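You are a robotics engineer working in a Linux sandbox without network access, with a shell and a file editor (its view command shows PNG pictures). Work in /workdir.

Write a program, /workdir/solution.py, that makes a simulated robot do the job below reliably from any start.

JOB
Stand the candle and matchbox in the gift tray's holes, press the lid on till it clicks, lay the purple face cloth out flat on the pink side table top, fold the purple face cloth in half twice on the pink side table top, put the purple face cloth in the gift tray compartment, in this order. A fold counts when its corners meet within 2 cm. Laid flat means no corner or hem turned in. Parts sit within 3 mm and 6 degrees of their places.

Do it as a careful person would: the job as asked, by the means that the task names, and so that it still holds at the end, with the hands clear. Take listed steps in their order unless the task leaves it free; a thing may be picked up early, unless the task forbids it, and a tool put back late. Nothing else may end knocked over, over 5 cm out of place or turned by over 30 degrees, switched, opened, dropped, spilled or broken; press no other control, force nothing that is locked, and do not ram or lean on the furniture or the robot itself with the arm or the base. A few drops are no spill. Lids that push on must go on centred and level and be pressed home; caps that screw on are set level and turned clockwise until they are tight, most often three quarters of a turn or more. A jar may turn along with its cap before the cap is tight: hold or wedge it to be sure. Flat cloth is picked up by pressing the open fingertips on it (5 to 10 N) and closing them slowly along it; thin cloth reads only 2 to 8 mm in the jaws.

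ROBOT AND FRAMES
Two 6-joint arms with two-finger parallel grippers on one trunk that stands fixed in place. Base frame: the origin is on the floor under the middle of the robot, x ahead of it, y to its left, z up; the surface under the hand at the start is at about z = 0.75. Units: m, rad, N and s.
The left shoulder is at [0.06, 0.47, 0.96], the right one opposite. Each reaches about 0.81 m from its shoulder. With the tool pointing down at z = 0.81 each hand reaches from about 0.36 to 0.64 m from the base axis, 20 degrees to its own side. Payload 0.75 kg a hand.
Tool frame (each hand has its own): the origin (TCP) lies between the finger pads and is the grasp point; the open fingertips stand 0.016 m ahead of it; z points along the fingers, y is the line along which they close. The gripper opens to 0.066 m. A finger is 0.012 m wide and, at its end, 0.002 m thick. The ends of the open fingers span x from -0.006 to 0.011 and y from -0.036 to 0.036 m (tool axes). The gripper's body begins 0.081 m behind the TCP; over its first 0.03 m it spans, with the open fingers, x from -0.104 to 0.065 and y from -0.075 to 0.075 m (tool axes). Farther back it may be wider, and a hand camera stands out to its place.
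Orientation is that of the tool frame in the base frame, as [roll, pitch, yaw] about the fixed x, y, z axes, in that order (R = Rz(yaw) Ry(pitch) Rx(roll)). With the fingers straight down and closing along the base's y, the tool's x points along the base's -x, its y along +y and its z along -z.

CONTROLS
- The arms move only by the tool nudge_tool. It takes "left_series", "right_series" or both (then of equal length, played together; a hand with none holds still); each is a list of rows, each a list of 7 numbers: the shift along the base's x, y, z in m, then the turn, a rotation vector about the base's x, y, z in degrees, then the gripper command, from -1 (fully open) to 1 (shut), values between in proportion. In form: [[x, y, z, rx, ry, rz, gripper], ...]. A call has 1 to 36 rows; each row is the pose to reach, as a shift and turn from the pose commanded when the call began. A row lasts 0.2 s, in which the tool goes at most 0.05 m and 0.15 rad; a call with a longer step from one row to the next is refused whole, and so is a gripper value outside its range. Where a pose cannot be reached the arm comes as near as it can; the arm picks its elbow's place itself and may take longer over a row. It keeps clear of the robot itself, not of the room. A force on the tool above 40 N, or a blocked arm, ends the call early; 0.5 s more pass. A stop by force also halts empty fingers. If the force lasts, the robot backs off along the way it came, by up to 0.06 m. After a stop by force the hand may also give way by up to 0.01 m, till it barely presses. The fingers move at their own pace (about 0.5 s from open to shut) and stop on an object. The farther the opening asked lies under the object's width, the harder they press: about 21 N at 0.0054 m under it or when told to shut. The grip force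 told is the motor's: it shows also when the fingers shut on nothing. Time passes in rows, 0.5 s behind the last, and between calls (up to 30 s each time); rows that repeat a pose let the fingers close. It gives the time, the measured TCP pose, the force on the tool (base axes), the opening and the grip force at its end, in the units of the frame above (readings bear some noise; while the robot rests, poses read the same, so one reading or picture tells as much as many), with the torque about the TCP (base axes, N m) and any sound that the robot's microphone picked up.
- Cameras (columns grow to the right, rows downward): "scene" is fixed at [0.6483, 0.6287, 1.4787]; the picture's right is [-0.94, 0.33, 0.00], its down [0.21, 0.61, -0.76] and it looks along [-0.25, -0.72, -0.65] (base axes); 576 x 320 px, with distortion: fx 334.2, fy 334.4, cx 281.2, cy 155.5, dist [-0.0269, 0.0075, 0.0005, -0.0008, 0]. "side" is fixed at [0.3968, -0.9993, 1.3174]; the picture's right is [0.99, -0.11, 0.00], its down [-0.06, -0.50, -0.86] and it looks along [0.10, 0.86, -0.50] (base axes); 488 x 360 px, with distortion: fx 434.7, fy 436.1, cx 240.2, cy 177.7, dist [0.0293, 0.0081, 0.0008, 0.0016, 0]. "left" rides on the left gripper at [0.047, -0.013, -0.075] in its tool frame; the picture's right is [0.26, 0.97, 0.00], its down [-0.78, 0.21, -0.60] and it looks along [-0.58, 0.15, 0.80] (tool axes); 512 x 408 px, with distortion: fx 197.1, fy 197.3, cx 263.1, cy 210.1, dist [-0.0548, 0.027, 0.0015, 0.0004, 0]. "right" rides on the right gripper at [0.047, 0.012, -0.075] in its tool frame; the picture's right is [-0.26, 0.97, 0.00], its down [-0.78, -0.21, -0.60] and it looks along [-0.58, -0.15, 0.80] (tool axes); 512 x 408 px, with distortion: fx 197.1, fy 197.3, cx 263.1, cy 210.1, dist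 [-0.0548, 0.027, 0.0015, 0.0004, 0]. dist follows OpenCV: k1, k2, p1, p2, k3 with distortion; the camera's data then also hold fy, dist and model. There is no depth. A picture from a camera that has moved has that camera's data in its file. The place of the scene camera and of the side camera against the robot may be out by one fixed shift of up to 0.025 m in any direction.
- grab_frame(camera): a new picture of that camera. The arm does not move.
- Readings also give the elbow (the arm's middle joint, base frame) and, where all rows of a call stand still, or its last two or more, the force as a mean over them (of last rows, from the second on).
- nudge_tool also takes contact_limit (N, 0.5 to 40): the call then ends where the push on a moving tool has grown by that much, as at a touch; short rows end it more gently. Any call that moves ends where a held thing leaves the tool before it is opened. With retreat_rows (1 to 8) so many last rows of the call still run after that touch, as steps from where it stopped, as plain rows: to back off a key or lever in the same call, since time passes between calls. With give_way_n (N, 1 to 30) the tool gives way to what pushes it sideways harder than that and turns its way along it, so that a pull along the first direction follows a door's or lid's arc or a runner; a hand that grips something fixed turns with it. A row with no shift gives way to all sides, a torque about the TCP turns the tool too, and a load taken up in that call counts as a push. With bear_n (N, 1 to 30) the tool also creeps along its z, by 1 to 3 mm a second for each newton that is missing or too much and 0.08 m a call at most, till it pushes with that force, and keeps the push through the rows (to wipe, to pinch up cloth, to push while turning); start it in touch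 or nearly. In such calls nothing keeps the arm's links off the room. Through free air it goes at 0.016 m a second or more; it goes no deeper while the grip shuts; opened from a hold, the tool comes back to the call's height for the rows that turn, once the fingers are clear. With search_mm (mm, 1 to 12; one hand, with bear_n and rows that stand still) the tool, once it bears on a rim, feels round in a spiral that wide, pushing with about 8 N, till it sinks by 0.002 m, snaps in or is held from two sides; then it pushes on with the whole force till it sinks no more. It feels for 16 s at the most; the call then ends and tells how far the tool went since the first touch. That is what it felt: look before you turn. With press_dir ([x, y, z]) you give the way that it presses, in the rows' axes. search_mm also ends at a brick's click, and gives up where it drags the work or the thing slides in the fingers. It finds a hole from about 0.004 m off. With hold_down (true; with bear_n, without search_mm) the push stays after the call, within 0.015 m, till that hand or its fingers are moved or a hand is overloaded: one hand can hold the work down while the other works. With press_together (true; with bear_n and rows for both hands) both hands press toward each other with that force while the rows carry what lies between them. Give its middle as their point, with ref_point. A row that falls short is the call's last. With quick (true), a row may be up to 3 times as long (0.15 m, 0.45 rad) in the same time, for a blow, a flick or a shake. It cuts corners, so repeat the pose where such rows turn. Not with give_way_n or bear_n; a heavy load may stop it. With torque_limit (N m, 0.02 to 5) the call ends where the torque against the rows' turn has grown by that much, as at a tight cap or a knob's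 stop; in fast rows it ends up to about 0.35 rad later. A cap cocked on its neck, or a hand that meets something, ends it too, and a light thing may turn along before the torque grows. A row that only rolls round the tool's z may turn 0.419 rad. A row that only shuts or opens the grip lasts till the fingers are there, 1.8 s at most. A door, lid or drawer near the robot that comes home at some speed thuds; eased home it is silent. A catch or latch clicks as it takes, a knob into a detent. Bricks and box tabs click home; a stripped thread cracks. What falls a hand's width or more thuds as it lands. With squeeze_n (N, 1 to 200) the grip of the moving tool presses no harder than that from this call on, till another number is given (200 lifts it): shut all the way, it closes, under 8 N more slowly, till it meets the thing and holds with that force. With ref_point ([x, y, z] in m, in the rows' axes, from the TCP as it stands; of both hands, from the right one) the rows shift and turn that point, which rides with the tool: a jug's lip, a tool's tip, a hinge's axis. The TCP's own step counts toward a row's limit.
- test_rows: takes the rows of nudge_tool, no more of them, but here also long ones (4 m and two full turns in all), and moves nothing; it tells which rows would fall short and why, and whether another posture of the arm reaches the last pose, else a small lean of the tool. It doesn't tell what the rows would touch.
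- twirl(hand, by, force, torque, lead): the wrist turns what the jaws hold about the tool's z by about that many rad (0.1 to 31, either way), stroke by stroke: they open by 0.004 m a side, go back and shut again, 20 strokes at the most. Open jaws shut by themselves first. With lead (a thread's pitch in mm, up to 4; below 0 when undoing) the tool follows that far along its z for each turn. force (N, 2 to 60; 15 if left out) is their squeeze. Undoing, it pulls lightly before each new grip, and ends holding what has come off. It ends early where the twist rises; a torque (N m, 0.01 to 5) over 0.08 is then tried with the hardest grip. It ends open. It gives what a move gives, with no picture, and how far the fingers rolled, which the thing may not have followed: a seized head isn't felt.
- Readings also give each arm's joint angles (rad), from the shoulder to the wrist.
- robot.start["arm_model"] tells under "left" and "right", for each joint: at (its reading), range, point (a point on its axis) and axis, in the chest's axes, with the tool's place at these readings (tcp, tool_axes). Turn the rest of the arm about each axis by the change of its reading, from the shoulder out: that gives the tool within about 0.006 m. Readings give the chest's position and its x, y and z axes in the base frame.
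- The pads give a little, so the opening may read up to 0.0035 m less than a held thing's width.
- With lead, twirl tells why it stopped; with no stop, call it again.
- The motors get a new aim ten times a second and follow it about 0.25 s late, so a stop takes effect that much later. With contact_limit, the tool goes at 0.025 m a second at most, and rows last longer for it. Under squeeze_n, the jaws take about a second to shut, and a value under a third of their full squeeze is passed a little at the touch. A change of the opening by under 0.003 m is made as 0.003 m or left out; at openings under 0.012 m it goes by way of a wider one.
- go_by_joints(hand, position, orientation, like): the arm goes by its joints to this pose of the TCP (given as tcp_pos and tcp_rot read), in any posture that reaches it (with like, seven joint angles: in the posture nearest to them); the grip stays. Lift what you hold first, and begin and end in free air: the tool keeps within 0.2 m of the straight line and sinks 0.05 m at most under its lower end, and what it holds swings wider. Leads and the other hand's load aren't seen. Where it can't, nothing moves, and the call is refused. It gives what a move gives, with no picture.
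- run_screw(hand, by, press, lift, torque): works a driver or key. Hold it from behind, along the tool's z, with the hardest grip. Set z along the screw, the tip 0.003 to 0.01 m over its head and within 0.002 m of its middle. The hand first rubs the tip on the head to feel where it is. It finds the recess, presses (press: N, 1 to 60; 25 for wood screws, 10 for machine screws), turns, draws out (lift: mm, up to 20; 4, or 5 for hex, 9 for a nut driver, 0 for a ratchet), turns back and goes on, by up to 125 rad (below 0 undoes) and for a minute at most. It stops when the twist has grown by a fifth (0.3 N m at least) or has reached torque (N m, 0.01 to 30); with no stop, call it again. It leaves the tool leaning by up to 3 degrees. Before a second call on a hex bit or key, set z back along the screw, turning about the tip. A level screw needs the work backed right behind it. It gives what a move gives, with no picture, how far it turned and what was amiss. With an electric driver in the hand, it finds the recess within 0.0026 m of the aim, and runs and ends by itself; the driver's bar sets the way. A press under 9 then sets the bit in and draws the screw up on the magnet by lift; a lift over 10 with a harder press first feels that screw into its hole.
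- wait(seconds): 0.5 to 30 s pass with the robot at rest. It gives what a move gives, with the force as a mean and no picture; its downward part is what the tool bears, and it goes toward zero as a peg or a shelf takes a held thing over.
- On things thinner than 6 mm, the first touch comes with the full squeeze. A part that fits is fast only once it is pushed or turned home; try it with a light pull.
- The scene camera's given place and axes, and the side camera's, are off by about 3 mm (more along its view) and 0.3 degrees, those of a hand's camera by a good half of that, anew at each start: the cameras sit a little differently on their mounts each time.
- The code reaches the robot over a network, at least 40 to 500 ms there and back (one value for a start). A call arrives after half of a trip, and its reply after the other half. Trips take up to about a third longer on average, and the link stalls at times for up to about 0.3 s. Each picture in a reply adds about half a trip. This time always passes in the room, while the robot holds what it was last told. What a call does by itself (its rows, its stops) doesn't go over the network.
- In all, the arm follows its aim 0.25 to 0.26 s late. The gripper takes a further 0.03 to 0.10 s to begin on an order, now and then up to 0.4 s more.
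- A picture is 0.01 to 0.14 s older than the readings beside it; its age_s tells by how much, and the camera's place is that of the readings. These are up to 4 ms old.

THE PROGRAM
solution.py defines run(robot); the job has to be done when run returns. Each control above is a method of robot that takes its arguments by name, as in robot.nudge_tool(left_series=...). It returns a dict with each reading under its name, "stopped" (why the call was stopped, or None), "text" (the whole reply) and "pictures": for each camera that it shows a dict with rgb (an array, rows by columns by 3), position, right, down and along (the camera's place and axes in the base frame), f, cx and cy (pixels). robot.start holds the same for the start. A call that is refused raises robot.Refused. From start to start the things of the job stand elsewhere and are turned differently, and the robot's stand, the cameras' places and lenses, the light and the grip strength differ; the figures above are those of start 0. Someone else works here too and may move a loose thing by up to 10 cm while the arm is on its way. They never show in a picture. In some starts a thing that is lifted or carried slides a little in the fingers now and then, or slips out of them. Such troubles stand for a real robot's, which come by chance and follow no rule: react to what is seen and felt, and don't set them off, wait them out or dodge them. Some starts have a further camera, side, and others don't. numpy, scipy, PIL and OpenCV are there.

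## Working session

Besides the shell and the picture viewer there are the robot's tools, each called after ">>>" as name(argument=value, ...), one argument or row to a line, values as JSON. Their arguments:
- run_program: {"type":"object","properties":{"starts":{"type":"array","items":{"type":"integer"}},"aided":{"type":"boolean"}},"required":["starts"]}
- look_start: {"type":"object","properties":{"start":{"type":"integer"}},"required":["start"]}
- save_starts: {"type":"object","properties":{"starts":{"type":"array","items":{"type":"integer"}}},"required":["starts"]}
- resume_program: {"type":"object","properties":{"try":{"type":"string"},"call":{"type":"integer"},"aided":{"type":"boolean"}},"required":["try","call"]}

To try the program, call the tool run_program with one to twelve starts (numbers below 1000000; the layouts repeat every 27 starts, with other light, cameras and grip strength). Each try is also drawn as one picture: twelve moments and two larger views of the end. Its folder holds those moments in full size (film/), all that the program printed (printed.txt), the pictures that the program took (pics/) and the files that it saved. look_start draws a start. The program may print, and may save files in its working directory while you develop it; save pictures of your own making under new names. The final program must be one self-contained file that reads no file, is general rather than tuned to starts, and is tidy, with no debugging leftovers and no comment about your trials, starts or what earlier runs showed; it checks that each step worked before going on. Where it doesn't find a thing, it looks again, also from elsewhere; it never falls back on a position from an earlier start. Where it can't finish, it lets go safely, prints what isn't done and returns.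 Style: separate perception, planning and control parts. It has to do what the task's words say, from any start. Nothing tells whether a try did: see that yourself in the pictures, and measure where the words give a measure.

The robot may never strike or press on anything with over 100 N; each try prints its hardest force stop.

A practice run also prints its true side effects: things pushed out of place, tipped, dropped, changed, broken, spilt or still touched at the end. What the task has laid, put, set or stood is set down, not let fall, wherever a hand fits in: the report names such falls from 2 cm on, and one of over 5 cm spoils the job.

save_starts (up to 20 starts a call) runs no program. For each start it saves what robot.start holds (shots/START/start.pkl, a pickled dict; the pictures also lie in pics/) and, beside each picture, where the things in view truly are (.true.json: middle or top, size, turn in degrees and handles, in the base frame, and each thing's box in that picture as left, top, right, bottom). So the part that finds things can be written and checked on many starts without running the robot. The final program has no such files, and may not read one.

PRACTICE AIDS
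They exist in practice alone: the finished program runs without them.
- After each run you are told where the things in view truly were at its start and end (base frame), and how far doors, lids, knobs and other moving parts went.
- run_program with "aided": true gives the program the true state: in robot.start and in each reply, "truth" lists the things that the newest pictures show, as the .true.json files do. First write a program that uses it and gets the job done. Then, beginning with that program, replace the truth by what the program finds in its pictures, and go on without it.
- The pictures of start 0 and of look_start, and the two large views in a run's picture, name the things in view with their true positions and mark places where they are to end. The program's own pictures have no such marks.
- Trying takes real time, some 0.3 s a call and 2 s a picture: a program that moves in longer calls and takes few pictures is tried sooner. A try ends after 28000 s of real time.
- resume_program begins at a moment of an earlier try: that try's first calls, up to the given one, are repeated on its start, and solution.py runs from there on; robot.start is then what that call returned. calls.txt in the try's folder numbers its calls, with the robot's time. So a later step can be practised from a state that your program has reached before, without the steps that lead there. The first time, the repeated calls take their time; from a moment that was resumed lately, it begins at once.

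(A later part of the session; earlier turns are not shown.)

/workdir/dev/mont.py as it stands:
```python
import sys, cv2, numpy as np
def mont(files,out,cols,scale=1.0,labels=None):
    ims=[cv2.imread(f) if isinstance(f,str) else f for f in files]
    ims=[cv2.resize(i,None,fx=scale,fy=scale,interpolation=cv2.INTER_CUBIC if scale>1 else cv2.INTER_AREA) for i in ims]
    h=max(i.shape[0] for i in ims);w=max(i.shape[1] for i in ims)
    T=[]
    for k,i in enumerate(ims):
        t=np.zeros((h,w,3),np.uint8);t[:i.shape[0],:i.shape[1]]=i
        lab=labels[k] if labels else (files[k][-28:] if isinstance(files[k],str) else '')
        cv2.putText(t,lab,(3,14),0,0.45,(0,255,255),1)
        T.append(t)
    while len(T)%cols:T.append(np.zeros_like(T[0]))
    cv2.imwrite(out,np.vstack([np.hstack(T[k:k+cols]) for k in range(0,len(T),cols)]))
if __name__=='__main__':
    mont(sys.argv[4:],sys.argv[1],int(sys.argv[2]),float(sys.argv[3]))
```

```bash
cd /workdir; cat dev/src/22_parts.py
```

```text
class Solid:
    """A convex part about its middle: its shape and its colours. One without contrasts goes by any edge."""

    name, size, corners, is_round = "", None, None, True
    contrast = inner_contrast = None

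    def colours(self, view, plain):
        """Masks of the colour that gives the part away, and of all that it may show."""
        raise NotImplementedError

    def hull(self, view, pose):
        """The corners that make up the silhouette, in their order."""
        corners = carry(pose, self.corners)
        return corners[cv2.convexHull(view.project(corners).astype(np.float32), returnPoints=False)[:, 0]]

    def silhouette(self, view, pose):
        return view.region(self.hull(view, pose))

    def inner_edges(self, eye):
        """Points on the border of the telling colour inside the silhouette, with their outward directions."""
        return np.zeros((2, 0, 3))

    def edges(self, view, pose):
        """Points, tangents and outward directions of edges, and which of them lie inside the silhouette."""
        hull = self.hull(view, pose)
        runs = np.roll(hull, -1, axis=0) - hull
        counts = np.maximum(1, np.linalg.norm(view.project(hull + runs) - view.project(hull), axis=1) // 2.5).astype(int)
        shares = np.concatenate([(np.arange(count) + 0.5) / count for count in counts])[:, None]
        hull, runs = np.repeat(hull, counts, axis=0), np.repeat(runs, counts, axis=0)
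        points = hull + shares * runs
        inner, outwards = self.inner_edges(carry(invert(pose), view.pose[:3, 3]))
        return (np.r_[points, carry(pose, inner)], np.r_[unit(runs), np.cross(UP, outwards) @ pose[:3, :3].T],
                np.r_[unit(points - pose[:3, 3]), outwards @ pose[:3, :3].T], np.arange(len(points) + len(inner)) >= len(points))

    def lowest(self, pose):
        return carry(pose, self.corners)[:, 2].min()

    def standing(self):
        """The rotations in which it may stand, in steps."""
        return [turn(UP * yaw) for yaw in ([0] if self.is_round else np.radians(np.arange(0, 180, 12)))]

    def sunk(self, depth):
        """What shows of the part when its foot is that deep in a hole."""
        rest = copy(self)
        rest.corners = np.maximum(self.corners, [-1, -1, depth - self.size[2] / 2])
        return rest

    def resting(self, xy, rotation, height=0.0):
        """The pose in which the part, so turned, rests at a height over the table."""
        return frame(rotation, at_height(xy, height - self.lowest(frame(rotation))))


def circle(radius, z):
    return np.c_[radius * heading(np.linspace(0, 2 * np.pi, 72, endpoint=False)).T, np.full(72, z)]


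class Candle(Solid):
    name, size = "candle", np.array([0.056, 0.056, 0.052])
    contrast, inner_contrast = (0.5, 1.0, 0.0, 0.0), (0.3, -1.0, 0.0, 0.0)
    corners = np.r_[circle(0.0276, -0.026), circle(0.028, 0.0127), circle(0.0261, 0.026)]
    bore, wax_top = 0.0248, 0.0178

    def colours(self, view, plain):
        return view.wax, ~plain & ~view.card

    def inner_edges(self, eye):
        """The border of the wax as seen through the tin's mouth."""
        levels, rings = (self.wax_top, self.size[2] / 2), []
        for z, other in (levels, levels[::-1]):
            ring = circle(self.bore, z)
            through = eye + (ring - eye) * (other - eye[2]) / (z - eye[2])
            rings.append(ring[(np.hypot(*through[:, :2].T) < self.bore) & (eye[2] > levels[1])])
        ring = np.concatenate(rings)
        return ring, unit(ring * [1, 1, 0])


class Lid(Solid):
    name, size = "lid", np.array([0.058, 0.058, 0.016])
    contrast = inner_contrast = (0.0, 1.0, 0.0, 0.0)
    corners = np.r_[circle(0.0284, -0.008), circle(0.0288, 0.0073)]

    def colours(self, view, plain):
        return view.gold, view.yellow & ~plain


class Matchbox(Solid):
    name, size, is_round = "matchbox", np.array([0.053, 0.015, 0.037]), False
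    corners = np.r_[np.c_[rectangle([1, 1]), [-1] * 4], np.c_[rectangle([1, 1]), [1] * 4]] * size / 2

    def colours(self, view, plain):
        return view.card, ~plain & ~view.gold & ~view.wax

    def inner_edges(self, eye):
        """Where the dark top meets the pale end that faces the eye."""
        out = np.array([np.sign(eye[0]), 0, 0])
        across = np.linspace(-0.8, 0.8, 16 * int(abs(eye[0]) > 0.6 * self.size[0]))
        return (out + UP + np.outer(across, [0, 1, 0])) * self.size / 2, np.tile(out, (len(across), 1))


CANDLE, MATCHBOX, LID = Candle(), Matchbox(), Lid()


class Sighting:
    """Evidence for one part in one view."""

    def __init__(self, view, solid, world):
        self.view, self.solid, self.world = copy(view), solid, world
        plain = view.pink | view.purple | (view.yellow & ~view.gold & world.tray_mask(view, 0.002))
        self.marks, own = solid.colours(view, plain)
        self.votes = np.float32(np.where(own, 1, -1) * ~view.hidden)
        if solid.contrast is None:
            self.view.hidden = np.zeros_like(view.hidden)

    def slide(self, pose, reach):
        """Shift a pose, level, to where its silhouette best covers the part's colours. Also gives a score."""
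        view = self.view
        outline = view.project(self.solid.hull(view, pose))
        middle = view.project(pose[:3, 3])
        scale = view.focal[0] / np.linalg.norm(pose[:3, 3] - view.pose[:3, 3])
        band, reach = int(0.003 * scale) + 2, int(reach * scale) + 1
        low = np.floor(outline.min(axis=0)) - band
        size = np.minimum(outline.max(axis=0) - low, 500).astype(int) + band + 2
        inside = cv2.fillConvexPoly(np.zeros(size[::-1], np.uint8), np.int32(16 * (outline - low)), 1, shift=4) > 0
        kernel = np.float32(np.where(inside, 1, -1) * grown(inside, band))
        patch = cv2.warpAffine(self.votes, np.c_[np.eye(2), reach - low], tuple(map(int, size + 2 * reach)))
        _, score, _, best = cv2.minMaxLoc(cv2.matchTemplate(patch, kernel, cv2.TM_CCORR))
        place = view.ground(middle + best - reach, pose[2, 3] - TABLE_Z)[0]
        return frame(pose[:3, :3], place), score / np.abs(kernel).sum()

    def refine(self, pose, spread, radii, axes=np.eye(3)):
        """Move the part's edges onto those of the picture; spread says how far it may shift along and turn about some axes.

        Returns the pose and the share of its visible edges that lie on one.
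        """
        view, solid, start, stiffness = self.view, self.solid, pose, np.kron(np.eye(2), axes) / spread
        prior = stiffness @ stiffness.T
        for radius in radii:
            edges = solid.edges(view, pose)
            points, tangents, outwards, inner = (values[view.sees(edges[0])] for values in edges)
            if len(points) < 12:
                return pose, 0.0
            normals = view.normals(points, tangents, outwards)
            contrast = solid.contrast and np.where(inner[:, None], solid.inner_contrast, solid.contrast)
            pixels, found = view.find_edges(points, normals, radius, contrast)
            if solid.contrast:
                found &= np.where(inner, sample(self.marks, pixels - 2 * normals) > 0.5,
                                  sample(self.votes, pixels + 2.5 * normals) < 0)
            local = carry(invert(pose), points)
            for _ in range(3):
                points = carry(pose, local)
                errors = np.sum((view.project(points) - pixels) * normals, axis=1)
                slopes = view.slopes(points, normals)
                jacobian = np.c_[slopes, np.cross(points - pose[:3, 3], slopes)]
                weighted = jacobian.T * found * robust_weights(errors, 0.7 * radius) / 1.5 ** 2
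                pull = weighted @ errors + prior @ twist_between(start, pose)
                pose = twisted(pose, -np.linalg.solve(weighted @ jacobian + prior, pull))
        return pose, np.mean(found & (np.abs(errors) < 1.2))

    def track(self, pose, reach, least=0.45):
        """The part's pose if it stands within reach of where it did, else None."""
        pose, score = self.slide(pose, reach)
        spin = 1e-4 if self.solid.is_round else 0.15
        pose, share = self.refine(pose, [0.005, 0.005, 1e-4, 1e-4, 1e-4, spin], (6, 4, 3, 2))
        return pose if score > 0.4 and share > least else None

    def in_jaws(self, pose, tool):
        """The pose of a held part, which can only have slid and swung between the pads."""
        spread = [0.003, 0.0003, 0.003, 0.005, 0.06, 0.005]
        best, share = self.refine(pose, spread, (3, 2), tool[:3, :3])
        for x, z, swing in product((-0.004, 0, 0.004), (0, 0.004, 0.008), (-0.2, 0, 0.2)) if share < 0.7 else []:
            moved = tool @ frame(turn([0, swing, 0]), (x, 0, z)) @ invert(tool) @ pose
            other, other_share = self.refine(moved, spread, (6, 3, 2), tool[:3, :3])
            if other_share > share + 0.15:
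                best, share = other, other_share - 0.15
        return best

    def search(self):
        """The pose of the part if it stands anywhere in the picture, else None."""
        view, solid, world, best = self.view, self.solid, self.world, (0.55, None)
        for blob in blobs(self.marks & view.table & (self.votes != 0), 12)[:8]:
            spot = view.ground(np.argwhere(blob).mean(axis=0)[::-1], 0.75 * solid.size[2])[0]
            if not world.is_cluttered(at_height(spot[None]))[0] and carry(invert(world.table), spot)[1] < 0.2:
                for rotation in solid.standing():
                    pose, score = self.slide(solid.resting(spot, rotation, world.floor(spot)), 0.025)
                    best = max(best, (score, pose), key=lambda option: option[0])
        return None if best[1] is None else self.track(best[1], 0.003)
```

```bash
cd /workdir; cat dev/src/20_view.py
```

```text
# ======================================================================================
# Perception
# ======================================================================================

# Colours are held as log(red / green), log(blue / green), log(brightness) and the amount of yellow.
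# An edge is known by the way in which these change outwards.
PINK = np.array([0.30, 0.05])
RIM_EDGE = np.array([0.0, 0.0, 0.0, -1.0])
FOOT_EDGE = np.array([0.0, 1.0, 0.0, 0.0])
TABLE_EDGE = np.array([-1.0, 0.0, 0.0, 0.0])
FINGER_EDGE = np.array([0.0, 0.0, 0.5, 0.0])


def camera_pose(picture):
    axes = np.transpose([picture["right"], picture["down"], picture["along"]])
    return frame(Rotation.from_matrix(axes).as_matrix(), picture["position"])


def grown(mask, radius):
    disc = cv2.getStructuringElement(cv2.MORPH_ELLIPSE, (2 * radius + 1,) * 2)
    return cv2.dilate(mask.astype(np.uint8), disc) > 0


def shrunk(mask, radius):
    return ~grown(~mask, radius)


def blobs(mask, least):
    """Connected regions of at least that many pixels, the largest first."""
    count, labels, stats, _ = cv2.connectedComponentsWithStats(mask.astype(np.uint8))
    areas = stats[:, cv2.CC_STAT_AREA]
    return [labels == k for k in sorted(range(1, count), key=lambda k: -areas[k]) if areas[k] >= least]


def sample(image, uv, outside=None):
    mode = dict(mode="nearest") if outside is None else dict(mode="constant", cval=outside)
    return map_coordinates(image, [uv[..., 1], uv[..., 0]], order=1, output=np.float32, **mode)


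class View:
    """A picture with its camera: projection, colour classes and edge search."""

    def __init__(self, picture):
        self.rgb = np.asarray(picture["rgb"])
        self.pose = camera_pose(picture)
        self.focal = np.array([picture["f"], picture.get("fy", picture["f"])])
        self.centre = np.array([picture["cx"], picture["cy"]])
        self.distortion = np.array(picture.get("dist", np.zeros(5)), float)
        self.hidden = self.covered = self.table = np.zeros(self.rgb.shape[:2], bool)
        red, green, blue = cv2.split(cv2.GaussianBlur(self.rgb.astype(np.float32), (0, 0), 0.7) + 6)
        self.colour = np.array([np.log(red / green), np.log(blue / green), np.log((red + green + blue) / 3)])
        tint, warmth = np.tensordot([[1, 1.3], [1, -1]], self.colour[:2] - PINK[:, None, None], 1)
        table = (np.abs(tint) < 0.15) & (np.abs(warmth) < 0.38) & (red > 90)
        if table.mean() > 0.03:
            self.colour[:2] += (PINK - np.median(self.colour[:2, table], axis=1))[:, None, None]
            self.colour[2] -= np.median(self.colour[2, table])
        else:
            self.colour[2] -= np.log(160)
        redness, blueness, light = self.colour
        self.colour = np.array([redness, blueness, light, (PINK[1] - blueness) * np.exp(light)], np.float32)
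        self.dark = light < -1.2
        self.pink = (np.hypot(redness - PINK[0], blueness - PINK[1]) < 0.115) & (light > -0.95)
        self.yellow = (blueness < -0.2) & (redness > 0) & (light > -1.5)
        self.gold = (blueness < -0.5) & (redness > 0)
        self.wax = (np.hypot(redness - 0.07, blueness - 0.13) < 0.085) & ~self.dark
        brown = (redness > 0.17) & (np.abs(blueness + 0.1) < 0.12) & (light < -0.6) & ~self.pink
        self.card = brown | (redness < -0.1)
        self.purple = (blueness - redness > 0.0) & (blueness > 0.2) & (redness > 0.04)

    def project(self, points):
        local = carry(invert(self.pose), points)
        x, y = np.moveaxis(local[..., :2] / np.maximum(local[..., 2:], 1e-3), -1, 0)
        k1, k2, p1, p2, k3 = self.distortion
        r2 = np.minimum(x * x + y * y, 3.5)
        radial = 1 + r2 * (k1 + r2 * (k2 + r2 * k3))
        bent = np.stack([x * radial + 2 * p1 * x * y + p2 * (r2 + 2 * x * x),
                         y * radial + 2 * p2 * x * y + p1 * (r2 + 2 * y * y)], axis=-1)
        return np.clip(bent * self.focal + self.centre, -5000, 5000)

    def ground(self, uv, height=0.0):
        """Where the rays through these pixels meet a level plane over the table."""
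        matrix = np.array([[self.focal[0], 0, self.centre[0]], [0, self.focal[1], self.centre[1]], [0, 0, 1]])
        flat = cv2.undistortPointsIter(np.asarray(uv, float).reshape(-1, 1, 2), matrix, self.distortion,
                                       None, None, (cv2.TERM_CRITERIA_COUNT, 20, 0))[:, 0]
        rays = np.c_[flat, np.ones(len(flat))] @ self.pose[:3, :3].T
        return self.pose[:3, 3] + rays * (TABLE_Z + height - self.pose[2, 3]) / np.minimum(rays[:, 2:], -1e-3)

    def sees(self, points):
        return sample(self.hidden, self.project(points), outside=1) < 0.5

    def region(self, outline):
        """Mask of the pixels inside a closed outline in space."""
        ends = np.roll(outline, -1, axis=0)
        dense = np.concatenate([np.linspace(a, b, 24, endpoint=False) for a, b in zip(outline, ends)])
        mask = np.zeros(self.hidden.shape, np.uint8)
        return cv2.fillPoly(mask, [np.round(self.project(dense)).astype(np.int32)], 1) > 0

    def slopes(self, points, normals):
        """How far each point's image moves along its normal, per metre along x, y and z."""
        moved = self.project(points[:, None] + 1e-5 * np.eye(3)) - self.project(points)[:, None]
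        return np.einsum("nkj,nj->nk", moved, normals) / 1e-5

    def normals(self, points, tangents, outwards):
        """Image normals of edges, pointing to the given side."""
        uv = self.project(points)
        along = unit(self.project(points + 1e-4 * tangents) - uv)
        normals = np.c_[along[:, 1], -along[:, 0]]
        return normals * np.sign(np.sum((self.project(points + 1e-4 * outwards) - uv) * normals, axis=1))[:, None]

    def find_edges(self, points, normals, radius, contrast):
        """The strongest colour step near each point, along its normal, and whether there is one.

        Only steps of the given contrast count, or with None any.
        """
        steps = np.arange(-radius - 2.5, radius + 2.6, 0.5)
        uv = self.project(points)
        lines = uv[:, None] + steps[None, :, None] * normals[:, None]
        across = np.c_[normals[:, 1], -normals[:, 0]][:, None]
        profiles = np.array([sum(sample(channel, lines + k * across) for k in (-1.2, 0, 1.2)) / 3
                             for channel in self.colour])
        change = 2 * gaussian_filter1d(profiles, 1.6, axis=2, order=1, mode="nearest")
        if contrast is None:
            strength = np.linalg.norm(change[:3] * [[[1]], [[1]], [[0.4]]], axis=0)
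        else:
            strength = np.einsum("knm,nk->nm", change, np.broadcast_to(contrast, (len(points), 4)))
        strength[sample(self.hidden, lines, outside=1) > 0] = 0
        rank = strength * np.exp(-0.5 * (steps / (1.5 * radius)) ** 2)
        best = 4 + np.argmax(rank[:, 4:-4], axis=1)
        before, peak, after = (strength[np.arange(len(best)), best + k] for k in (-1, 0, 1))
        found = (peak > 0.03) & (np.minimum(before, after) > 0) & (peak > 0.97 * np.maximum(before, after))
        offset = steps[best] + 0.5 * np.clip(0.5 * (before - after) / (before - 2 * peak + after - 1e-9), -1, 1)
        return uv + offset[:, None] * normals, found


def robust_weights(errors, scale):
    return 1 / (1 + (errors / scale) ** 2) ** 2


def finger_outlines(opening):
    return [FINGER_OUTLINE * [1, sign, 1] + [0, sign * opening / 2, 0] for sign in (1, -1)]


def finger_mask(view, mount, opening):
    """Pixels that the hand's own fingers may cover."""
    pose, view.pose = view.pose, mount
    mask = np.zeros(view.hidden.shape, np.uint8)
    for outline in finger_outlines(opening):
        outer, inner, outer_back, inner_back = view.project(outline)
        far = [outer + 900 * unit(outer_back - outer), inner + 900 * unit(inner_back - inner)]
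        cv2.fillPoly(mask, [np.round([inner, outer] + far).astype(np.int32)], 1)
    view.pose = pose
    below = np.arange(len(mask))[:, None] > outer[1] - 12
    return grown((mask > 0) | (view.dark & below & grown(mask, 40)), 3)


def fit_mount(picture, mount, opening):
    """The camera's pose in the tool frame, corrected by where it sees the fingers."""
    view = View(picture)
    points, tangents, outwards = [], [], []
    for outline in finger_outlines(opening):
        for a, b, count in ((0, 2, 12), (0, 1, 4), (1, 3, 12)):
            points += list(outline[a] + np.linspace(0.2, 0.75, count)[:, None] * (outline[b] - outline[a]))
            tangents += [outline[b] - outline[a]] * count
        outwards += list(points[len(outwards):] - outline.mean(axis=0))
    points, tangents, outwards = np.array(points), np.array(tangents), np.array(outwards)
    view.colour[2] = 2 * np.exp(view.colour[2])
    shift = np.zeros(3)
    for radius in (14, 14, 7, 3, 2):
        view.pose = shifted(mount, shift)
        normals = view.normals(points, tangents, outwards)
        edges, found = view.find_edges(points, normals, radius, FINGER_EDGE)
        for _ in range(3):
            view.pose = shifted(mount, shift)
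            errors = np.sum((view.project(points) - edges) * normals, axis=1)
            slopes = -view.slopes(points, normals)
            weighted = slopes.T * found * robust_weights(errors, radius / 1.5)
            prior = np.eye(3) / 0.002 ** 2
            shift = shift - np.linalg.solve(weighted @ slopes + prior, weighted @ errors + prior @ shift)
    return shifted(mount, shift)


def find_rectangle(views, inside, half, height, yaws):
    """Rough x, y and yaw of a rectangle from masks of its colour in several views."""
    cell = 0.008
    xs, ys = np.arange(-0.1, 1.3, cell), np.arange(-1.1, 1.1, cell)
    grid = at_height(np.stack(np.meshgrid(xs, ys, indexing="ij"), axis=-1), height)
    votes = np.zeros(grid.shape[:2], np.float32)
    for view, mask in zip(views, inside):
        known = ~view.hidden & ~view.dark
        votes += sample(np.where(mask, 1.0, -1.0) * known, view.project(grid), outside=0)
    votes = np.clip(votes, -1, 1)
    reach = np.arange(-np.ceil(np.hypot(*half) / cell) - 4, np.ceil(np.hypot(*half) / cell) + 5) * cell
    offsets = np.stack(np.meshgrid(reach, reach, indexing="ij"), axis=-1)
    best = (-np.inf, None)
    for yaw in yaws:
        beyond = np.max(np.abs(offsets @ turn(UP * yaw)[:2, :2]) - half, axis=-1)
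        kernel = np.where(beyond < 0, 1.0, np.where(beyond < 0.03, -1.0, 0.0)) * (beyond > -0.06)
        score = cv2.filter2D(votes, -1, kernel.astype(np.float32), borderType=cv2.BORDER_CONSTANT)
        i, j = np.unravel_index(np.argmax(score), score.shape)
        best = max(best, (score[i, j] / np.abs(kernel).sum(), (xs[i], ys[j], yaw)), key=lambda b: b[0])
    return np.array(best[1]) if best[0] > 0.25 else None


class World:
    """Kalman filter over both arms' joint errors and the places of the table and the tray.

    An arm's error is a fixed offset per joint, a sag that grows with each joint's load, and
    some play that is forgotten as the joints move.
    """

    ARM = {"left": np.arange(0, 15), "right": np.arange(15, 30)}
    TABLE, TRAY = np.arange(30, 33), np.arange(33, 36)
    OFFSET_SD = np.array([0.015, 0.015, 0.015, 0.05, 0.04, 0.06])
    SAG_SD = np.array([0.008, 0.008, 0.006])
    PLAY_SD = np.array([0.0022, 0.0025, 0.003, 0.004, 0.004, 0.004])

    def __init__(self, start):
        chest = frame(np.transpose(start["chest axes"]), start["chest position"])
        self.linkage = {side: Linkage(start["arm_model"][side], chest) for side in SIDES}
        self.state, self.covariance = np.zeros(36), np.eye(36)
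        self.angles, self.reading, self.opening, self.told_mount, self.mount = {}, {}, {}, {}, {}
        for side in SIDES:
            index = self.ARM[side]
            self.covariance[index, index] = np.r_[self.OFFSET_SD, self.SAG_SD, self.PLAY_SD] ** 2
        self.take_readings(start)
        for side in SIDES:
            self._assume_small_tip_error(side)
            picture = start["pictures"][side]
            self.told_mount[side] = invert(self.reading[side]) @ camera_pose(picture)
            self.mount[side] = fit_mount(picture, self.told_mount[side], self.opening[side])

    def _assume_small_tip_error(self, side):
        effect = np.zeros((3, 36))
        effect[:, self.ARM[side]] = self._corrected(side, self.angles[side], self.reading[side])[1][:3]
        spread = effect @ self.covariance @ effect.T + 0.006 ** 2 * np.eye(3)
        self.covariance -= self.covariance @ effect.T @ np.linalg.solve(spread, effect @ self.covariance)

    def _corrected(self, side, angles, reading):
        """True tool pose for a reading, and how it depends on the arm's part of the state."""
        linkage = self.linkage[side]
        told, jacobian, joints = linkage.forward(angles)
        wrist_load = np.clip(jacobian[2, 4] / 0.03, -1, 1)
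        sag = np.zeros((6, 3))
        sag[[1, 2, 4], [0, 1, 2]] = jacobian[2, 1] / 0.4, jacobian[2, 2] / 0.3, wrist_load
        basis = np.c_[np.eye(6), sag, np.eye(6)]
        true = linkage.forward(angles + basis @ self.state[self.ARM[side]])[0]
        return true @ invert(told) @ reading, jacobian @ basis

    def take_readings(self, reply):
        for side in SIDES:
            angles = np.array(reply[side + "_joint angles"])[self.linkage[side].real]
            moved = np.abs(angles - self.angles.get(side, angles))
            kept = np.exp(-moved / 0.25) * np.where(moved > 0.0015, 0.85, 0.99)
            play = self.ARM[side][9:]
            self.state[play] *= kept
            self.covariance[play] *= kept[:, None]
            self.covariance[:, play] *= kept
            self.covariance[play, play] += (1 - kept ** 2) * self.PLAY_SD ** 2
            self.angles[side] = angles
            rotation = Rotation.from_euler("xyz", reply[side + "_tcp_rot"]).as_matrix()
            self.reading[side] = frame(rotation, reply[side + "_tcp_pos"])
            self.opening[side] = reply[side + "_width"]

    def tool(self, side):
        return self._corrected(side, self.angles[side], self.reading[side])[0]

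    def tip(self, side):
        return carry(self.tool(side), FINGERTIP)

    def felt_height(self, side, height, doubt=0.002):
        """Correct an arm by the height over the table at which its fingers bear on something."""
        tool, effect = self._corrected(side, self.angles[side], self.reading[side])
        lowest = min(carry(tool, FINGER_END), key=lambda point: point[2])
        slope = np.zeros(36)
        slope[self.ARM[side]] = np.r_[UP, np.cross(lowest - tool[:3, 3], UP)] @ effect
        error, spread = lowest[2] - TABLE_Z - height, slope @ self.covariance @ slope + doubt ** 2
        if abs(error) < 0.012:
            gain = self.covariance @ slope / spread
            self.state -= gain * error
            self.covariance -= spread * np.outer(gain, gain)
        return error

    def reading_for(self, side, pose, angles):
        """What the arm will read when it truly is at a pose, and its joint angles there."""
        angles = self.linkage[side].inverse(pose, angles)
        return invert(self._corrected(side, angles, pose)[0] @ invert(pose)) @ pose, angles

    @property
    def table(self):
        return on_table(*self.state[self.TABLE])

    @property
    def tray(self):
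        return on_table(*self.state[self.TRAY])

    def in_tray(self, xy, height=0.0):
        return carry(self.tray, np.r_[xy, height])

    def table_outline(self, inset=0.0, height=0.0):
        return carry(self.table, np.c_[rectangle(TABLE_HALF - inset), np.full(4, height)])

    def floor(self, point):
        """The height over the table of what a cloth would lie on at a point."""
        local = carry(invert(self.tray), at_height(point))[:2]
        if np.all(np.abs(local - COMPARTMENT) < COMPARTMENT_HALF):
            return TRAY_FLOOR
        return TRAY_HEIGHT * np.all(np.abs(local) < TRAY_HALF)

    def is_cluttered(self, points):
        """Which points lie among the ornaments, in the wall or in the robot's platform."""
        x, y, z = carry(invert(self.table), points).T
        tops = [(points[:, 0] < PLATFORM[0]) * PLATFORM[1]]
        tops += [(x > from_x) * (y > from_y) * top for from_x, from_y, top in CLUTTER]
        return np.maximum(z, 0) < np.max(tops, axis=0)

    def is_free(self, points):
        """Whether points keep clear of the packed tray and of all that is not part of the job."""
        u, v, z = carry(invert(self.tray), points).T
        over_tray = (np.abs(u) < TRAY_HALF[0] + 0.008) & (np.abs(v) < TRAY_HALF[1] + 0.008)
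        over_tray &= np.maximum(np.abs(u), np.abs(v - COMPARTMENT[1])) > COMPARTMENT_HALF - 0.008
        in_tray = over_tray & (z < np.where(v < ROUND_HOLE[1] + 0.04, 0.07, TRAY_HEIGHT + 0.006))
        return not np.any(in_tray | self.is_cluttered(points))

    def tray_mask(self, view, margin=0.0):
        base = rectangle(TRAY_HALF + margin)
        foot, top = (carry(self.tray, np.c_[base, np.full(4, z)]) for z in (0, TRAY_HEIGHT))
        walls = [np.array([foot[k - 1], foot[k], top[k], top[k - 1]]) for k in range(4)]
        return np.any([view.region(face) for face in [top] + walls], axis=0)

    def guess(self, index, place):
        self.state[index] = place
        self.covariance[index], self.covariance[:, index] = 0, 0
        self.covariance[index, index] = np.array([0.025, 0.025, 0.05]) ** 2

    def find_table(self, views):
        place = find_rectangle(views, [v.pink | v.yellow | v.purple for v in views], TABLE_HALF, 0.0,
                               np.radians([-6, -3, 0, 3, 6]))
        if place is not None:
            self.guess(self.TABLE, place)
        return place is not None

    def find_tray(self, views):
        over = [v.yellow & v.region(self.table_outline(-0.03)) for v in views]
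        place = find_rectangle(views, over, TRAY_HALF, TRAY_HEIGHT / 2, np.radians(np.arange(-90, 90, 5)))
        if place is not None:
            self.guess(self.TRAY, place)
        return place is not None

    def orient_tray(self, view):
        """Turn the tray's frame so that its slot lies where the picture shows one."""
        along = np.linspace(-0.018, 0.018, 7)
        line = np.c_[np.full(7, SLOT[0]), SLOT[1] + along, np.full(7, TRAY_HEIGHT)]
        darkness = []
        for flip in ([1, 1, 1], [-1, -1, 1]):
            inside, beside = (carry(self.tray, (line + [dx, 0, 0]) * flip) for dx in (0, 0.025))
            seen = view.sees(inside).all() and view.sees(beside).all()
            light = [sample(view.colour[2], view.project(points)).mean() for points in (beside, inside)]
            darkness.append(light[0] - light[1] if seen else 0.0)
        if max(darkness) > 0.2 and darkness[1] > darkness[0]:
            self.state[self.TRAY[2]] = wrap(self.state[self.TRAY[2]] + np.pi)
        return max(darkness) > 0.2

    def _edges(self, camera):
        """Points on the outlines of the tray and of the table near it, as a camera sees them.

        Each comes with its tangent and outward direction and the number of its edge, the tray's from 4 on.
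        """
        rows = []
        for first, pose, half, spacing in ((0, self.table, TABLE_HALF, 0.01), (4, self.tray, TRAY_HALF, 0.005)):
            eye, corners = carry(invert(pose), camera[:3, 3]), rectangle(half)
            for k, (a, b) in enumerate(zip(corners, np.roll(corners, -1, axis=0))):
                along = unit(b - a)
                out = np.array([along[1], -along[0]])
                outside = (eye[:2] - a) @ out / eye[2]
                if first and 0.02 < outside < 0.25:
                    continue
                distances = np.arange(0.01, np.linalg.norm(b - a) - 0.008, spacing)[:, None]
                points = carry(pose, np.r_[a, TRAY_HEIGHT * (first and outside < 0.1)] + distances * np.r_[along, 0])
                rows += [np.r_[point, pose[:3, :2] @ along, pose[:3, :2] @ out, first + k] for point in points]
        rows = np.array(rows)
        rows = rows[np.abs(carry(invert(self.table), rows[:, :3] - self.tray[:3, 3] + self.table[:3, 3])[:, 1]) < 0.6]
        return rows[:, :3], rows[:, 3:6], rows[:, 6:9], rows[:, 9].astype(int)

    def hand_view(self, side, picture):
        """A hand's picture as a view, placed by what is known so far."""
        view = View(picture)
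        self.reading[side] = view.pose @ invert(self.told_mount[side])
        view.side, view.angles, view.reading = side, self.angles[side], self.reading[side]
        view.hidden = finger_mask(view, self.mount[side], self.opening[side])
        view.pose = self.tool(side) @ self.mount[side]
        view.table = view.region(self.table_outline(0.012))
        return view

    def _match_edges(self, view, radius):
        """Pair the outlines with a view's edges. Returns a function that gives their normal equations."""
        edges = self._edges(view.pose)
        free = view.sees(edges[0]) & (sample(view.covered | grown(view.purple, 3), view.project(edges[0])) < 0.5)
        points, tangents, outwards, edge = (values[free] for values in edges)
        on_tray, normals = edge >= 4, view.normals(points, tangents, outwards)
        contrast = np.where(points[:, 2:] > TABLE_Z + 0.01, RIM_EDGE, np.where(on_tray[:, None], FOOT_EDGE, TABLE_EDGE))
        pixels, found = view.find_edges(points, normals, radius, contrast)
        inside, outside = (sample(view.pink, pixels + step * normals) > 0.5 for step in (-2.5, 2.5))
        found &= np.where(on_tray, sample(view.yellow, pixels - 2.5 * normals) > 0.5, inside & ~outside)
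        variance = 0.4 ** 2 + np.bincount(edge, found, 8)[edge] * np.where(on_tray, 0.08, 0.25) ** 2 + (radius / 8) ** 2
        local = np.where(on_tray[:, None], carry(invert(self.tray), points), carry(invert(self.table), points))

        def equations():
            tool, effect = self._corrected(view.side, view.angles, view.reading)
            view.pose = tool @ self.mount[view.side]
            now = np.where(on_tray[:, None], carry(self.tray, local), carry(self.table, local))
            errors, slopes = np.sum((view.project(now) - pixels) * normals, axis=1), view.slopes(now, normals)
            jacobian = np.zeros((len(now), 36))
            jacobian[:, self.ARM[view.side]] = -np.c_[slopes, np.cross(now - tool[:3, 3], slopes)] @ effect
            for chosen, index in ((on_tray, self.TRAY), (~on_tray, self.TABLE)):
                spin = np.cross(now - at_height(self.state[index[:2]]), slopes)[:, 2]
                jacobian[:, index] = np.c_[slopes[:, :2], spin] * chosen[:, None]
            good = found & (np.abs(errors) < 1.3)
            view.tray_match, view.table_match = (good[chosen].mean() if chosen.sum() > 25 else 1.0
                                                 for chosen in (on_tray, ~on_tray))
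            weighted = jacobian.T * found * robust_weights(errors, 0.6 * radius) / variance
            return np.c_[weighted @ jacobian, weighted @ errors]

        return equations

    def _without_play(self, system, side):
        """A view's normal equations when the play in its joints is a matter of that view alone."""
        play = self.ARM[side][9:]
        system = system - system[:, play] @ np.linalg.solve(system[np.ix_(play, play)] + np.diag(self.PLAY_SD ** -2), system[play])
        system[play], system[:, play] = 0, 0
        return system

    def register(self, views, radii=(9, 5, 3, 2)):
        """Correct the state, and so the views' poses, by the edges in views from the hands.

        Each view's tray_match then tells what share of the tray's visible outline is where expected.
        """
        prior_state, prior = self.state.copy(), np.linalg.inv(self.covariance)
        for radius in radii:
            for view in views:
                view.pose = self._corrected(view.side, view.angles, view.reading)[0] @ self.mount[view.side]
            matches = [self._match_edges(view, radius) for view in views]
            for _ in range(3):
                systems = [match() for match in matches]
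                if len(views) > 1:
                    systems = [self._without_play(system, view.side) for system, view in zip(systems, views)]
                system = np.c_[prior, prior @ (self.state - prior_state)] + sum(systems)
                self.state -= np.linalg.solve(system[:, :-1], system[:, -1])
        self.covariance = np.linalg.inv(system[:, :-1])
        self.covariance[self.TRAY, self.TRAY] += np.array([2e-4, 2e-4, 1e-3]) ** 2

    def calibrate(self, views):
        """A first fit to several views at once, from far off. Tells whether they agree with it."""
        self.register(views, (32, 32, 24, 16, 12, 8, 5, 4))
        return min(view.tray_match for view in views) > 0.3


    def refind_tray(self, view, overview):
        """Look anew for a tray that does not match a hand's view. Nothing changes unless it then does."""
        before = self.state.copy(), self.covariance.copy(), view.pose
        if self.find_tray([view, overview]):
            yaw = self.TRAY[2]
            self.state[yaw] = before[0][yaw] + wrap(self.state[yaw] - before[0][yaw], np.pi)
            self.register([view], (32, 24, 16, 9, 5, 3, 2))
        if not 0.6 < view.tray_match < 1:
            self.state, self.covariance, view.pose = before
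```

```bash
cd /workdir; cat dev/wlib.py; cat dev/lib.py; cat dev/t70.py; cat dev/rr.sh; cat dev/build.py; python3 dev/t70.py 030_start89 candle 5 70 12
```

```text
def spy(cls, name, after=None, before=None):
    f = getattr(cls, name)
    def g(self, *a, **k):
        if before: before(self, *a)
        r = f(self, *a, **k)
        if after: after(self, r, *a)
        return r
    setattr(cls, name, g)
def mm(v, d=0): return str(np.round(np.asarray(v) * 1e3, d).tolist()).replace('.0,', ',').replace('.0]', ']').replace(' ', '').replace('-0,', '0,').replace('-0]', '0]')
def aided(): return truth('gift tray') is not None
def tr_rel(word):
    t, y = truth(word), truth('gift tray')
    if t is None: return np.zeros(3), dict(tilt=0, yaw=0)
    return carry(invert(on_table(*y['centre'][:2], np.radians(y['yaw'] + 90))), np.array(t['centre'])), t
def _T(): return np.array(truth('cloth')['own_corners']) if aided() else np.zeros((4, 3))
def spread4():
    T = _T(); return round(float(np.linalg.norm(T[:, None, :2] - T[:, :2], axis=2).max() * 1e3))
def rel(cw):
    T = _T()[cw.idx]; T = np.c_[cw.measure(T[:, :2]) - cw.measure(T[1, :2]), T[:, 2] - 0.75]
    return ' '.join(mm(T[k]) for k in (0, 3, 2))
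DATA = []
def keep(tag, views, cw):
    DATA.append((tag, [dict(rgb=cv2.imencode('.png', v.rgb)[1], pose=v.pose, focal=v.focal, centre=v.centre, dist=v.distortion, hidden=np.packbits(v.hidden)) for v in views], np.array(cw.near),
                 dict(truth('cloth') or {}, idx=getattr(cw, 'idx', None), n=cw.hands.robot.n, tray=cw.world.tray, table=cw.world.table, true_tray=truth('gift tray'))))
    _pk.dump(DATA, open('data.pkl', 'wb'))
spy(Outline, '__init__', lambda s, r, views, *a: setattr(s, 'views', list(views)))
spy(Sighting, 'track', lambda s, r, pose, *a: note('TRACK', s.solid.name, 'tray %.2f' % getattr(s.view, 'tray_match', -1), None if r is None else (mm(twist_between(pose, r), 1), 'est-true', mm(carry(invert(s.world.tray), r[:3, 3]) - tr_rel(s.solid.name)[0], 1))))
spy(Sighting, 'in_jaws', lambda s, r, pose, tool: note('JAWS' if np.abs(twist_between(pose, r) * [1, 1, 1, .04, .04, .04]).max() < 0.003 else 'R SLIP', s.solid.name, mm(twist_between(invert(tool) @ pose, invert(tool) @ r)[[0, 2, 4]], 1), 'est-true', mm(carry(invert(s.world.tray), r[:3, 3]) - tr_rel(s.solid.name)[0], 1)))
spy(PartWork, 'plan_grasp', lambda s, r, solid, pose: note('GRASP', solid.name, 'lean %.2f yaw %.0f gap %.3f room %.3f' % (np.arccos(-r[0][2, 2]), np.degrees(yaw_of(r[0])), r[1], room_over(hand_points(*r), s.obstacles(solid)))))
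spy(PartWork, 'pick_up', lambda s, r, solid: r or note('R nopick', solid.name, s.hands.robot.n))
spy(PartWork, 'is_home', lambda s, r, solid: r or note('R nothome', solid.name, s.hands.robot.n))
spy(PartWork, 'set_aside', lambda s, r, solid: note('R aside', solid.name, s.hands.robot.n))
spy(PartWork, 'is_seated', lambda s, r, solid: note('R', solid.name, '' if r else 'NOT', s.hands.robot.n, mm(tr_rel(solid.name)[0] - np.r_[FITS[solid].place, 0]), round(tr_rel(solid.name)[1]['tilt'])))
spy(PartWork, 'press_lid', lambda s, r: note('R click', s.hands.robot.n))
spy(World, 'refind_tray', lambda s, r, view, o: note('R refind %.2f' % view.tray_match))
spy(Hands, 'settle', lambda s, r, goals, *a: note('SETTLED', *[mm(twist_between(s.world.tool(h), g), 1) for h, g in goals.items()]))
def _survey(s, o, layers=1):
    keep('survey%d' % layers, o.views, s); c = truth('cloth') or {}
    note('SURVEY', layers, len(o.views), c.get('lies_open'), c.get('top_z'), mm(s.measure(_T()[:, :2]).ravel()), mm(np.linalg.norm(o.box() - np.roll(o.box(), 1, 0), axis=1)) + ' %.1f' % (o.misfit(o.box()) * 1e3) if o.whole else '')
spy(ClothWork, 'survey', _survey)
def _flat(s, corners):
    T0 = _T(); s.idx = [np.argmin(np.linalg.norm(T0[:, :2] - c, axis=1)) for c in corners]
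    note('R FLAT', s.hands.robot.n, (truth('cloth') or {}).get('lies_open'), mm(s.measure(corners)[[0, 2]].ravel()))
spy(ClothWork, 'flatten', _flat)
REC = []
def rec(cw, tag, **k):
    w = cw.world
    REC.append(dict(tag=tag, start=START, T=_T()[getattr(cw, 'idx', range(4))], tips=np.array([w.tip(s) for s in SIDES[::-1]]), widths=[w.opening[s] for s in SIDES[::-1]], tray=w.tray, table=w.table, n=cw.hands.robot.n, **k))
    _pk.dump(REC, open('rec.pkl', 'wb'))
def _folded(s, r, layers):
    T = _T()[s.idx]; e = s.measure(T[[0, 3], :2]) - s.measure(T[[1, 2], :2]); rec(s, s.stage, box=r)
    if s.stage == 'slide' and r is not None: return
    note('R', s.stage, '' if r is not None else 'NO', *([mm(e[0]), mm(e[1])] if layers == 2 else [mm((s.measure(T[[0, 1, 3], :2]) - s.measure(T[2, :2])).ravel()), spread4()]))
spy(ClothWork, 'folded_corners', _folded)
spy(ClothWork, 'flatten', lambda s, r: rec(s, 'flat', box=r), lambda s: setattr(s, 'stage', ''))
for _n in ('first_fold', 'second_fold', 'slide', 'pack'):
    spy(ClothWork, _n, before=lambda s, *a, n=_n: setattr(s, 'stage', n.replace('_fold', '')))
def _closed(s, r, pinches, *a):
    note('R w' if getattr(s, 'stage', '') == 'pack' else 'PINCH', mm([s.world.opening[p.side] for p in pinches], 1))
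    if getattr(s, 'stage', ''): rec(s, s.stage + ' closed', spots=[p.spot for p in pinches])
spy(ClothWork, 'close_on', _closed)
spy(ClothWork, 'lift', lambda s, r, pinches: r or note('R nolift' if getattr(s, 'stage', '') else 'NOLIFT'))
def _side(s, views, point, angles):
    if not views: return note('R noviews')
    keep('0 side', views, s); DATA[-1][3]['box'] = s.stack; _pk.dump(DATA, open('data.pkl', 'wb')); e = layer_ends(views, point)
    est = round(1e3 * np.linalg.norm(e[:, None] - e, axis=2).max(), 1) if len(e) else None
    note('R est', est, 'true', spread4()); rec(s, 'side', est=est)
spy(ClothWork, 'views_from_side', _side)
spy(ClothWork, 'stretch', lambda s, r: note('STRETCH', mm(r)))
spy(ClothWork, 'recover', before=lambda s: note('R lost' if getattr(s, 'stage', '') else 'LOST'))
spy(ClothWork, 'stow', lambda s, r: note('R at', mm(np.array((truth('cloth') or dict(centre=[0, 0]))['centre'][:2]) - s.world.in_tray(COMPARTMENT)[:2]), s.hands.robot.n))
import sys,glob,json,pickle,time
for _f in sorted(glob.glob('/workdir/dev/src/*.py')): exec(compile(open(_f).read(),_f,'exec'))
np.set_printoptions(precision=2,suppress=True,linewidth=200)
sys.path.insert(0,'/workdir/dev')
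from mont import mont
def load(run):
    log=pickle.load(open(glob.glob(f'/workdir/runs/{run}*/log.pkl')[0] if '/' not in run else run,'rb'))
    for n,k,r in log:
        for p in r['pictures'].values(): p['rgb']=cv2.imdecode(p['rgb'],1)
    return log
class Replay:
    """Feeds a run's logged replies to a program."""
    class Refused(Exception): pass
    class End(Exception): pass
    def __init__(s,log,hook=None):
        s.log=log; s.n=0; s.start=log[0][2]; s.truth={}; s._t(s.start)
    def _t(s,r):
        for t in r.get('truth',[]) or []: s.truth[t['name']]=t
    def __getattr__(s,name):
        def call(**kw):
            s.n+=1
            if s.n>=len(s.log) or s.log[s.n][0]!=name: raise Replay.End(f'{s.n} {name}')
            s._t(s.log[s.n][2]); return s.log[s.n][2]
        return call
def bgr(v,scale=1):
    return cv2.resize(np.ascontiguousarray(v.rgb[...,::-1]),None,fx=scale,fy=scale,interpolation=cv2.INTER_CUBIC)
def draw(im,uv,col,scale=1,closed=True,dots=False):
    P=np.round(((np.asarray(uv)+0.5)*scale-0.5)*16).astype(np.int32)
    if dots:
        for p in P: cv2.circle(im,tuple(map(int,p)),16,col,-1,cv2.LINE_AA,4)
    else: cv2.polylines(im,[P],closed,col,1,cv2.LINE_AA,4)
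def crop(im,c,r):
    c=np.round(c).astype(int); p=cv2.copyMakeBorder(im,r,r,r,r,cv2.BORDER_CONSTANT)
    c=np.clip(c,0,[im.shape[1]-1,im.shape[0]-1])
    return p[c[1]:c[1]+2*r,c[0]:c[0]+2*r].copy()
def plan_image(views,near,reach=0.25,cell=0.001,height=0.004):
    """Rectified picture, x up and y to the left; returns it and a function from plan to pixels."""
    span=np.arange(reach,-reach,-cell); X,Y=np.meshgrid(near[0]+span,near[1]+span,indexing='ij')
    grid=at_height(np.stack([X,Y],-1),height); im=np.zeros(X.shape+(3,),np.uint8)
    for v in views:
        uv=v.project(grid).astype(np.float32); seen=sample(v.hidden,uv,outside=1)==0
        im[seen]=cv2.remap(np.ascontiguousarray(v.rgb[...,::-1]),uv[...,0],uv[...,1],cv2.INTER_CUBIC)[seen]
    return im,lambda p:((np.array(near[:2])+reach-np.asarray(p)[...,:2])/cell)[...,::-1]
def show_outline(views,o,near,true=None,reach=0.22,cell=0.00125):
    im,f=plan_image(views,near,reach,cell)
    if o.area:
        for c in o.corners:
            col=(0,255,0) if c.doubt<3.5 else (0,255,255) if c.doubt<5.5 else (0,0,255)
            draw(im,f(np.array([c.point+unit(c.runs[0])*0.02,c.point,c.point+unit(c.runs[1])*0.02])),col,closed=False)
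            cv2.putText(im,'%.1f'%c.doubt,tuple(np.int32(f(c.point-c.inward*0.018))+[-10,4]),0,0.4,col,1)
    if true is not None:
        for k,p in enumerate(true): cv2.circle(im,tuple(np.int32(np.round(f(p)))),3,(255,255,255),1); cv2.putText(im,str(k),tuple(np.int32(f(p))+[4,-4]),0,0.35,(255,255,255),1)
    return im
def load_data(pattern):
    out=[]
    for f in sorted(glob.glob(f'/workdir/runs/{pattern}/data.pkl')):
        for i,(tag,vs,near,c) in enumerate(pickle.load(open(f,'rb'))):
            out.append((f.split('/')[-2].replace('_start','s')+f' {i} {tag}',vs,near,c))
    return out
def unpack(vs):
    out=[]
    for d in vs:
        P=d['pose']; v=View(dict(rgb=cv2.imdecode(d['rgb'],1),right=P[:3,0],down=P[:3,1],along=P[:3,2],position=P[:3,3],f=d['focal'][0],fy=d['focal'][1],cx=d['centre'][0],cy=d['centre'][1],dist=d['dist']))
        v.hidden=np.unpackbits(d['hidden'])[:v.hidden.size].reshape(v.hidden.shape)>0; out.append(v)
    return out
exec(open('/workdir/dev/lib.py').read())
log=load(sys.argv[1]); word=sys.argv[2]; ims=[]; T={}
for n,(name,kw,r) in enumerate(log):
    for t in r.get('truth',[]) or []: T[t['name']]=t
    if name=='grab_frame' and int(sys.argv[3])<=n<=int(sys.argv[4]):
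        t=next(v for k,v in T.items() if word in k); y=T['wooden gift tray']
        rel=carry(invert(on_table(*y['centre'][:2],np.radians(y['yaw']+90))),np.array(t['centre']))
        print(n,(rel-np.r_[SLOT if word=='match' else ROUND_HOLE,0])*1e3,t['yaw'],t['tilt'],t.get('foot_top_z'),'tray',y['centre'],y['yaw'],y['tilt'])
        im=np.ascontiguousarray(list(r['pictures'].values())[0]['rgb'][...,::-1]); cv2.putText(im,str(n),(5,25),0,0.8,(255,255,255),2); ims.append(im)
ims=ims[:int(sys.argv[5])] if len(sys.argv)>5 else ims
while len(ims)%3: ims.append(ims[0]*0)
cv2.imwrite('/workdir/dev/m.png',np.vstack([np.hstack(ims[i:i+3]) for i in range(0,len(ims),3)]))
for d in runs/$1_start$2*; do echo "== ${d#runs/}: $(grep -hE "^R |STOP|Error" $d/trace.txt | sed -E 's/^  (#[0-9]+).*(STOP.{40}).*/\1 \2/; s/^R //; s/  / /g' | grep -v "STOP the held" | tr '\n' '|' | sed 's/|FLAT/\n  FLAT/g')"; done
"""build.py [experiment files...] [--final]: writes solution.py"""
import sys,glob
args=[a for a in sys.argv[1:] if not a.startswith('--')]
parts=[open(f).read().rstrip('\n')+'\n' for f in sorted(glob.glob('/workdir/dev/src/*.py'))]
text='\n\n'.join(parts)
if '--final' not in sys.argv:
    text+=''.join('\n\n'+open(a).read() for a in args)+open('/workdir/dev/harness.py').read()
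compile(text,'solution.py','exec')
open('/workdir/solution.py','w').write(text); print(len(text.split('\n')),'lines')
6 [  -8.1 -101.4   26. ] -14.0 0 [0.75, 0.802] tray [0.362, -0.18, 0.762] -90.0 0
8 [  -8.1 -101.4   26. ] -14.0 0 [0.75, 0.802] tray [0.362, -0.18, 0.762] -90.0 0
10 [  -8.1 -101.4   26. ] -14.0 0 [0.75, 0.802] tray [0.362, -0.18, 0.762] -90.0 0
12 [  -8.1 -101.4   26. ] -14.0 0 [0.75, 0.802] tray [0.362, -0.18, 0.762] -90.0 0
16 [ -39.1 -152.4   26. ] -9.0 0 [0.75, 0.802] tray [0.362, -0.18, 0.762] -90.0 0
19 [ -39.1 -152.4   26. ] -9.0 0 [0.75, 0.802] tray [0.362, -0.18, 0.762] -90.0 0
21 [ -39.1 -152.4   26. ] -9.0 0 [0.75, 0.802] tray [0.362, -0.18, 0.762] -90.0 0
25 [ -39.1 -152.4   26. ] -9.0 0 [0.75, 0.802] tray [0.362, -0.18, 0.762] -90.0 0
27 [ -39.1 -152.4   26. ] -9.0 0 [0.75, 0.802] tray [0.362, -0.18, 0.762] -90.0 0
29 [ -39.1 -153.4   26. ] -9.0 0 [0.75, 0.802] tray [0.362, -0.18, 0.762] -90.0 0
34 [ -35.1 -135.4   26. ] -4.0 0 [0.75, 0.802] tray [0.362, -0.18, 0.762] -90.0 0
36 [ -35.1 -135.4   26. ] -4.0 0 [0.75, 0.802] tray [0.362, -0.18, 0.762] -90.0 0
38 [ -35.1 -135.4   26. ] -4.0 0 [0.75, 0.802] tray [0.362, -0.18, 0.762] -90.0 0
40 [ -35.1 -135.4   26. ] -4.0 0 [0.75, 0.802] tray [0.362, -0.18, 0.762] -90.0 0
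43 [ -35.1 -135.4   26. ] -4.0 0 [0.75, 0.802] tray [0.362, -0.18, 0.762] -90.0 0
45 [ -35.1 -135.4   26. ] -4.0 0 [0.75, 0.802] tray [0.362, -0.18, 0.762] -90.0 0
48 [ -34.1 -136.4   26. ] -4.0 0 [0.75, 0.802] tray [0.362, -0.18, 0.762] -90.0 0
53 [-17.1 -69.4  36. ] 7.0 37 [0.747, 0.826] tray [0.362, -0.18, 0.762] -90.0 0
55 [-17.1 -69.4  36. ] 7.0 37 [0.747, 0.826] tray [0.362, -0.18, 0.762] -90.0 0
57 [-17.1 -69.4  36. ] 7.0 37 [0.747, 0.826] tray [0.362, -0.18, 0.762] -90.0 0
59 [-17.1 -69.4  36. ] 7.0 37 [0.747, 0.826] tray [0.362, -0.18, 0.762] -90.0 0
61 [-17.1 -69.4  36. ] 7.0 37 [0.747, 0.826] tray [0.362, -0.18, 0.762] -90.0 0
63 [-17.1 -69.4  36. ] 7.0 37 [0.747, 0.826] tray [0.362, -0.18, 0.762] -90.0 0
65 [-17.1 -69.4  36. ] 7.0 37 [0.747, 0.826] tray [0.362, -0.18, 0.762] -90.0 0
67 [-17.1 -69.4  36. ] 7.0 37 [0.747, 0.826] tray [0.362, -0.18, 0.762] -90.0 0
69 [-17.1 -69.4  36. ] 7.0 37 [0.747, 0.826] tray [0.362, -0.18, 0.762] -90.0 0
```

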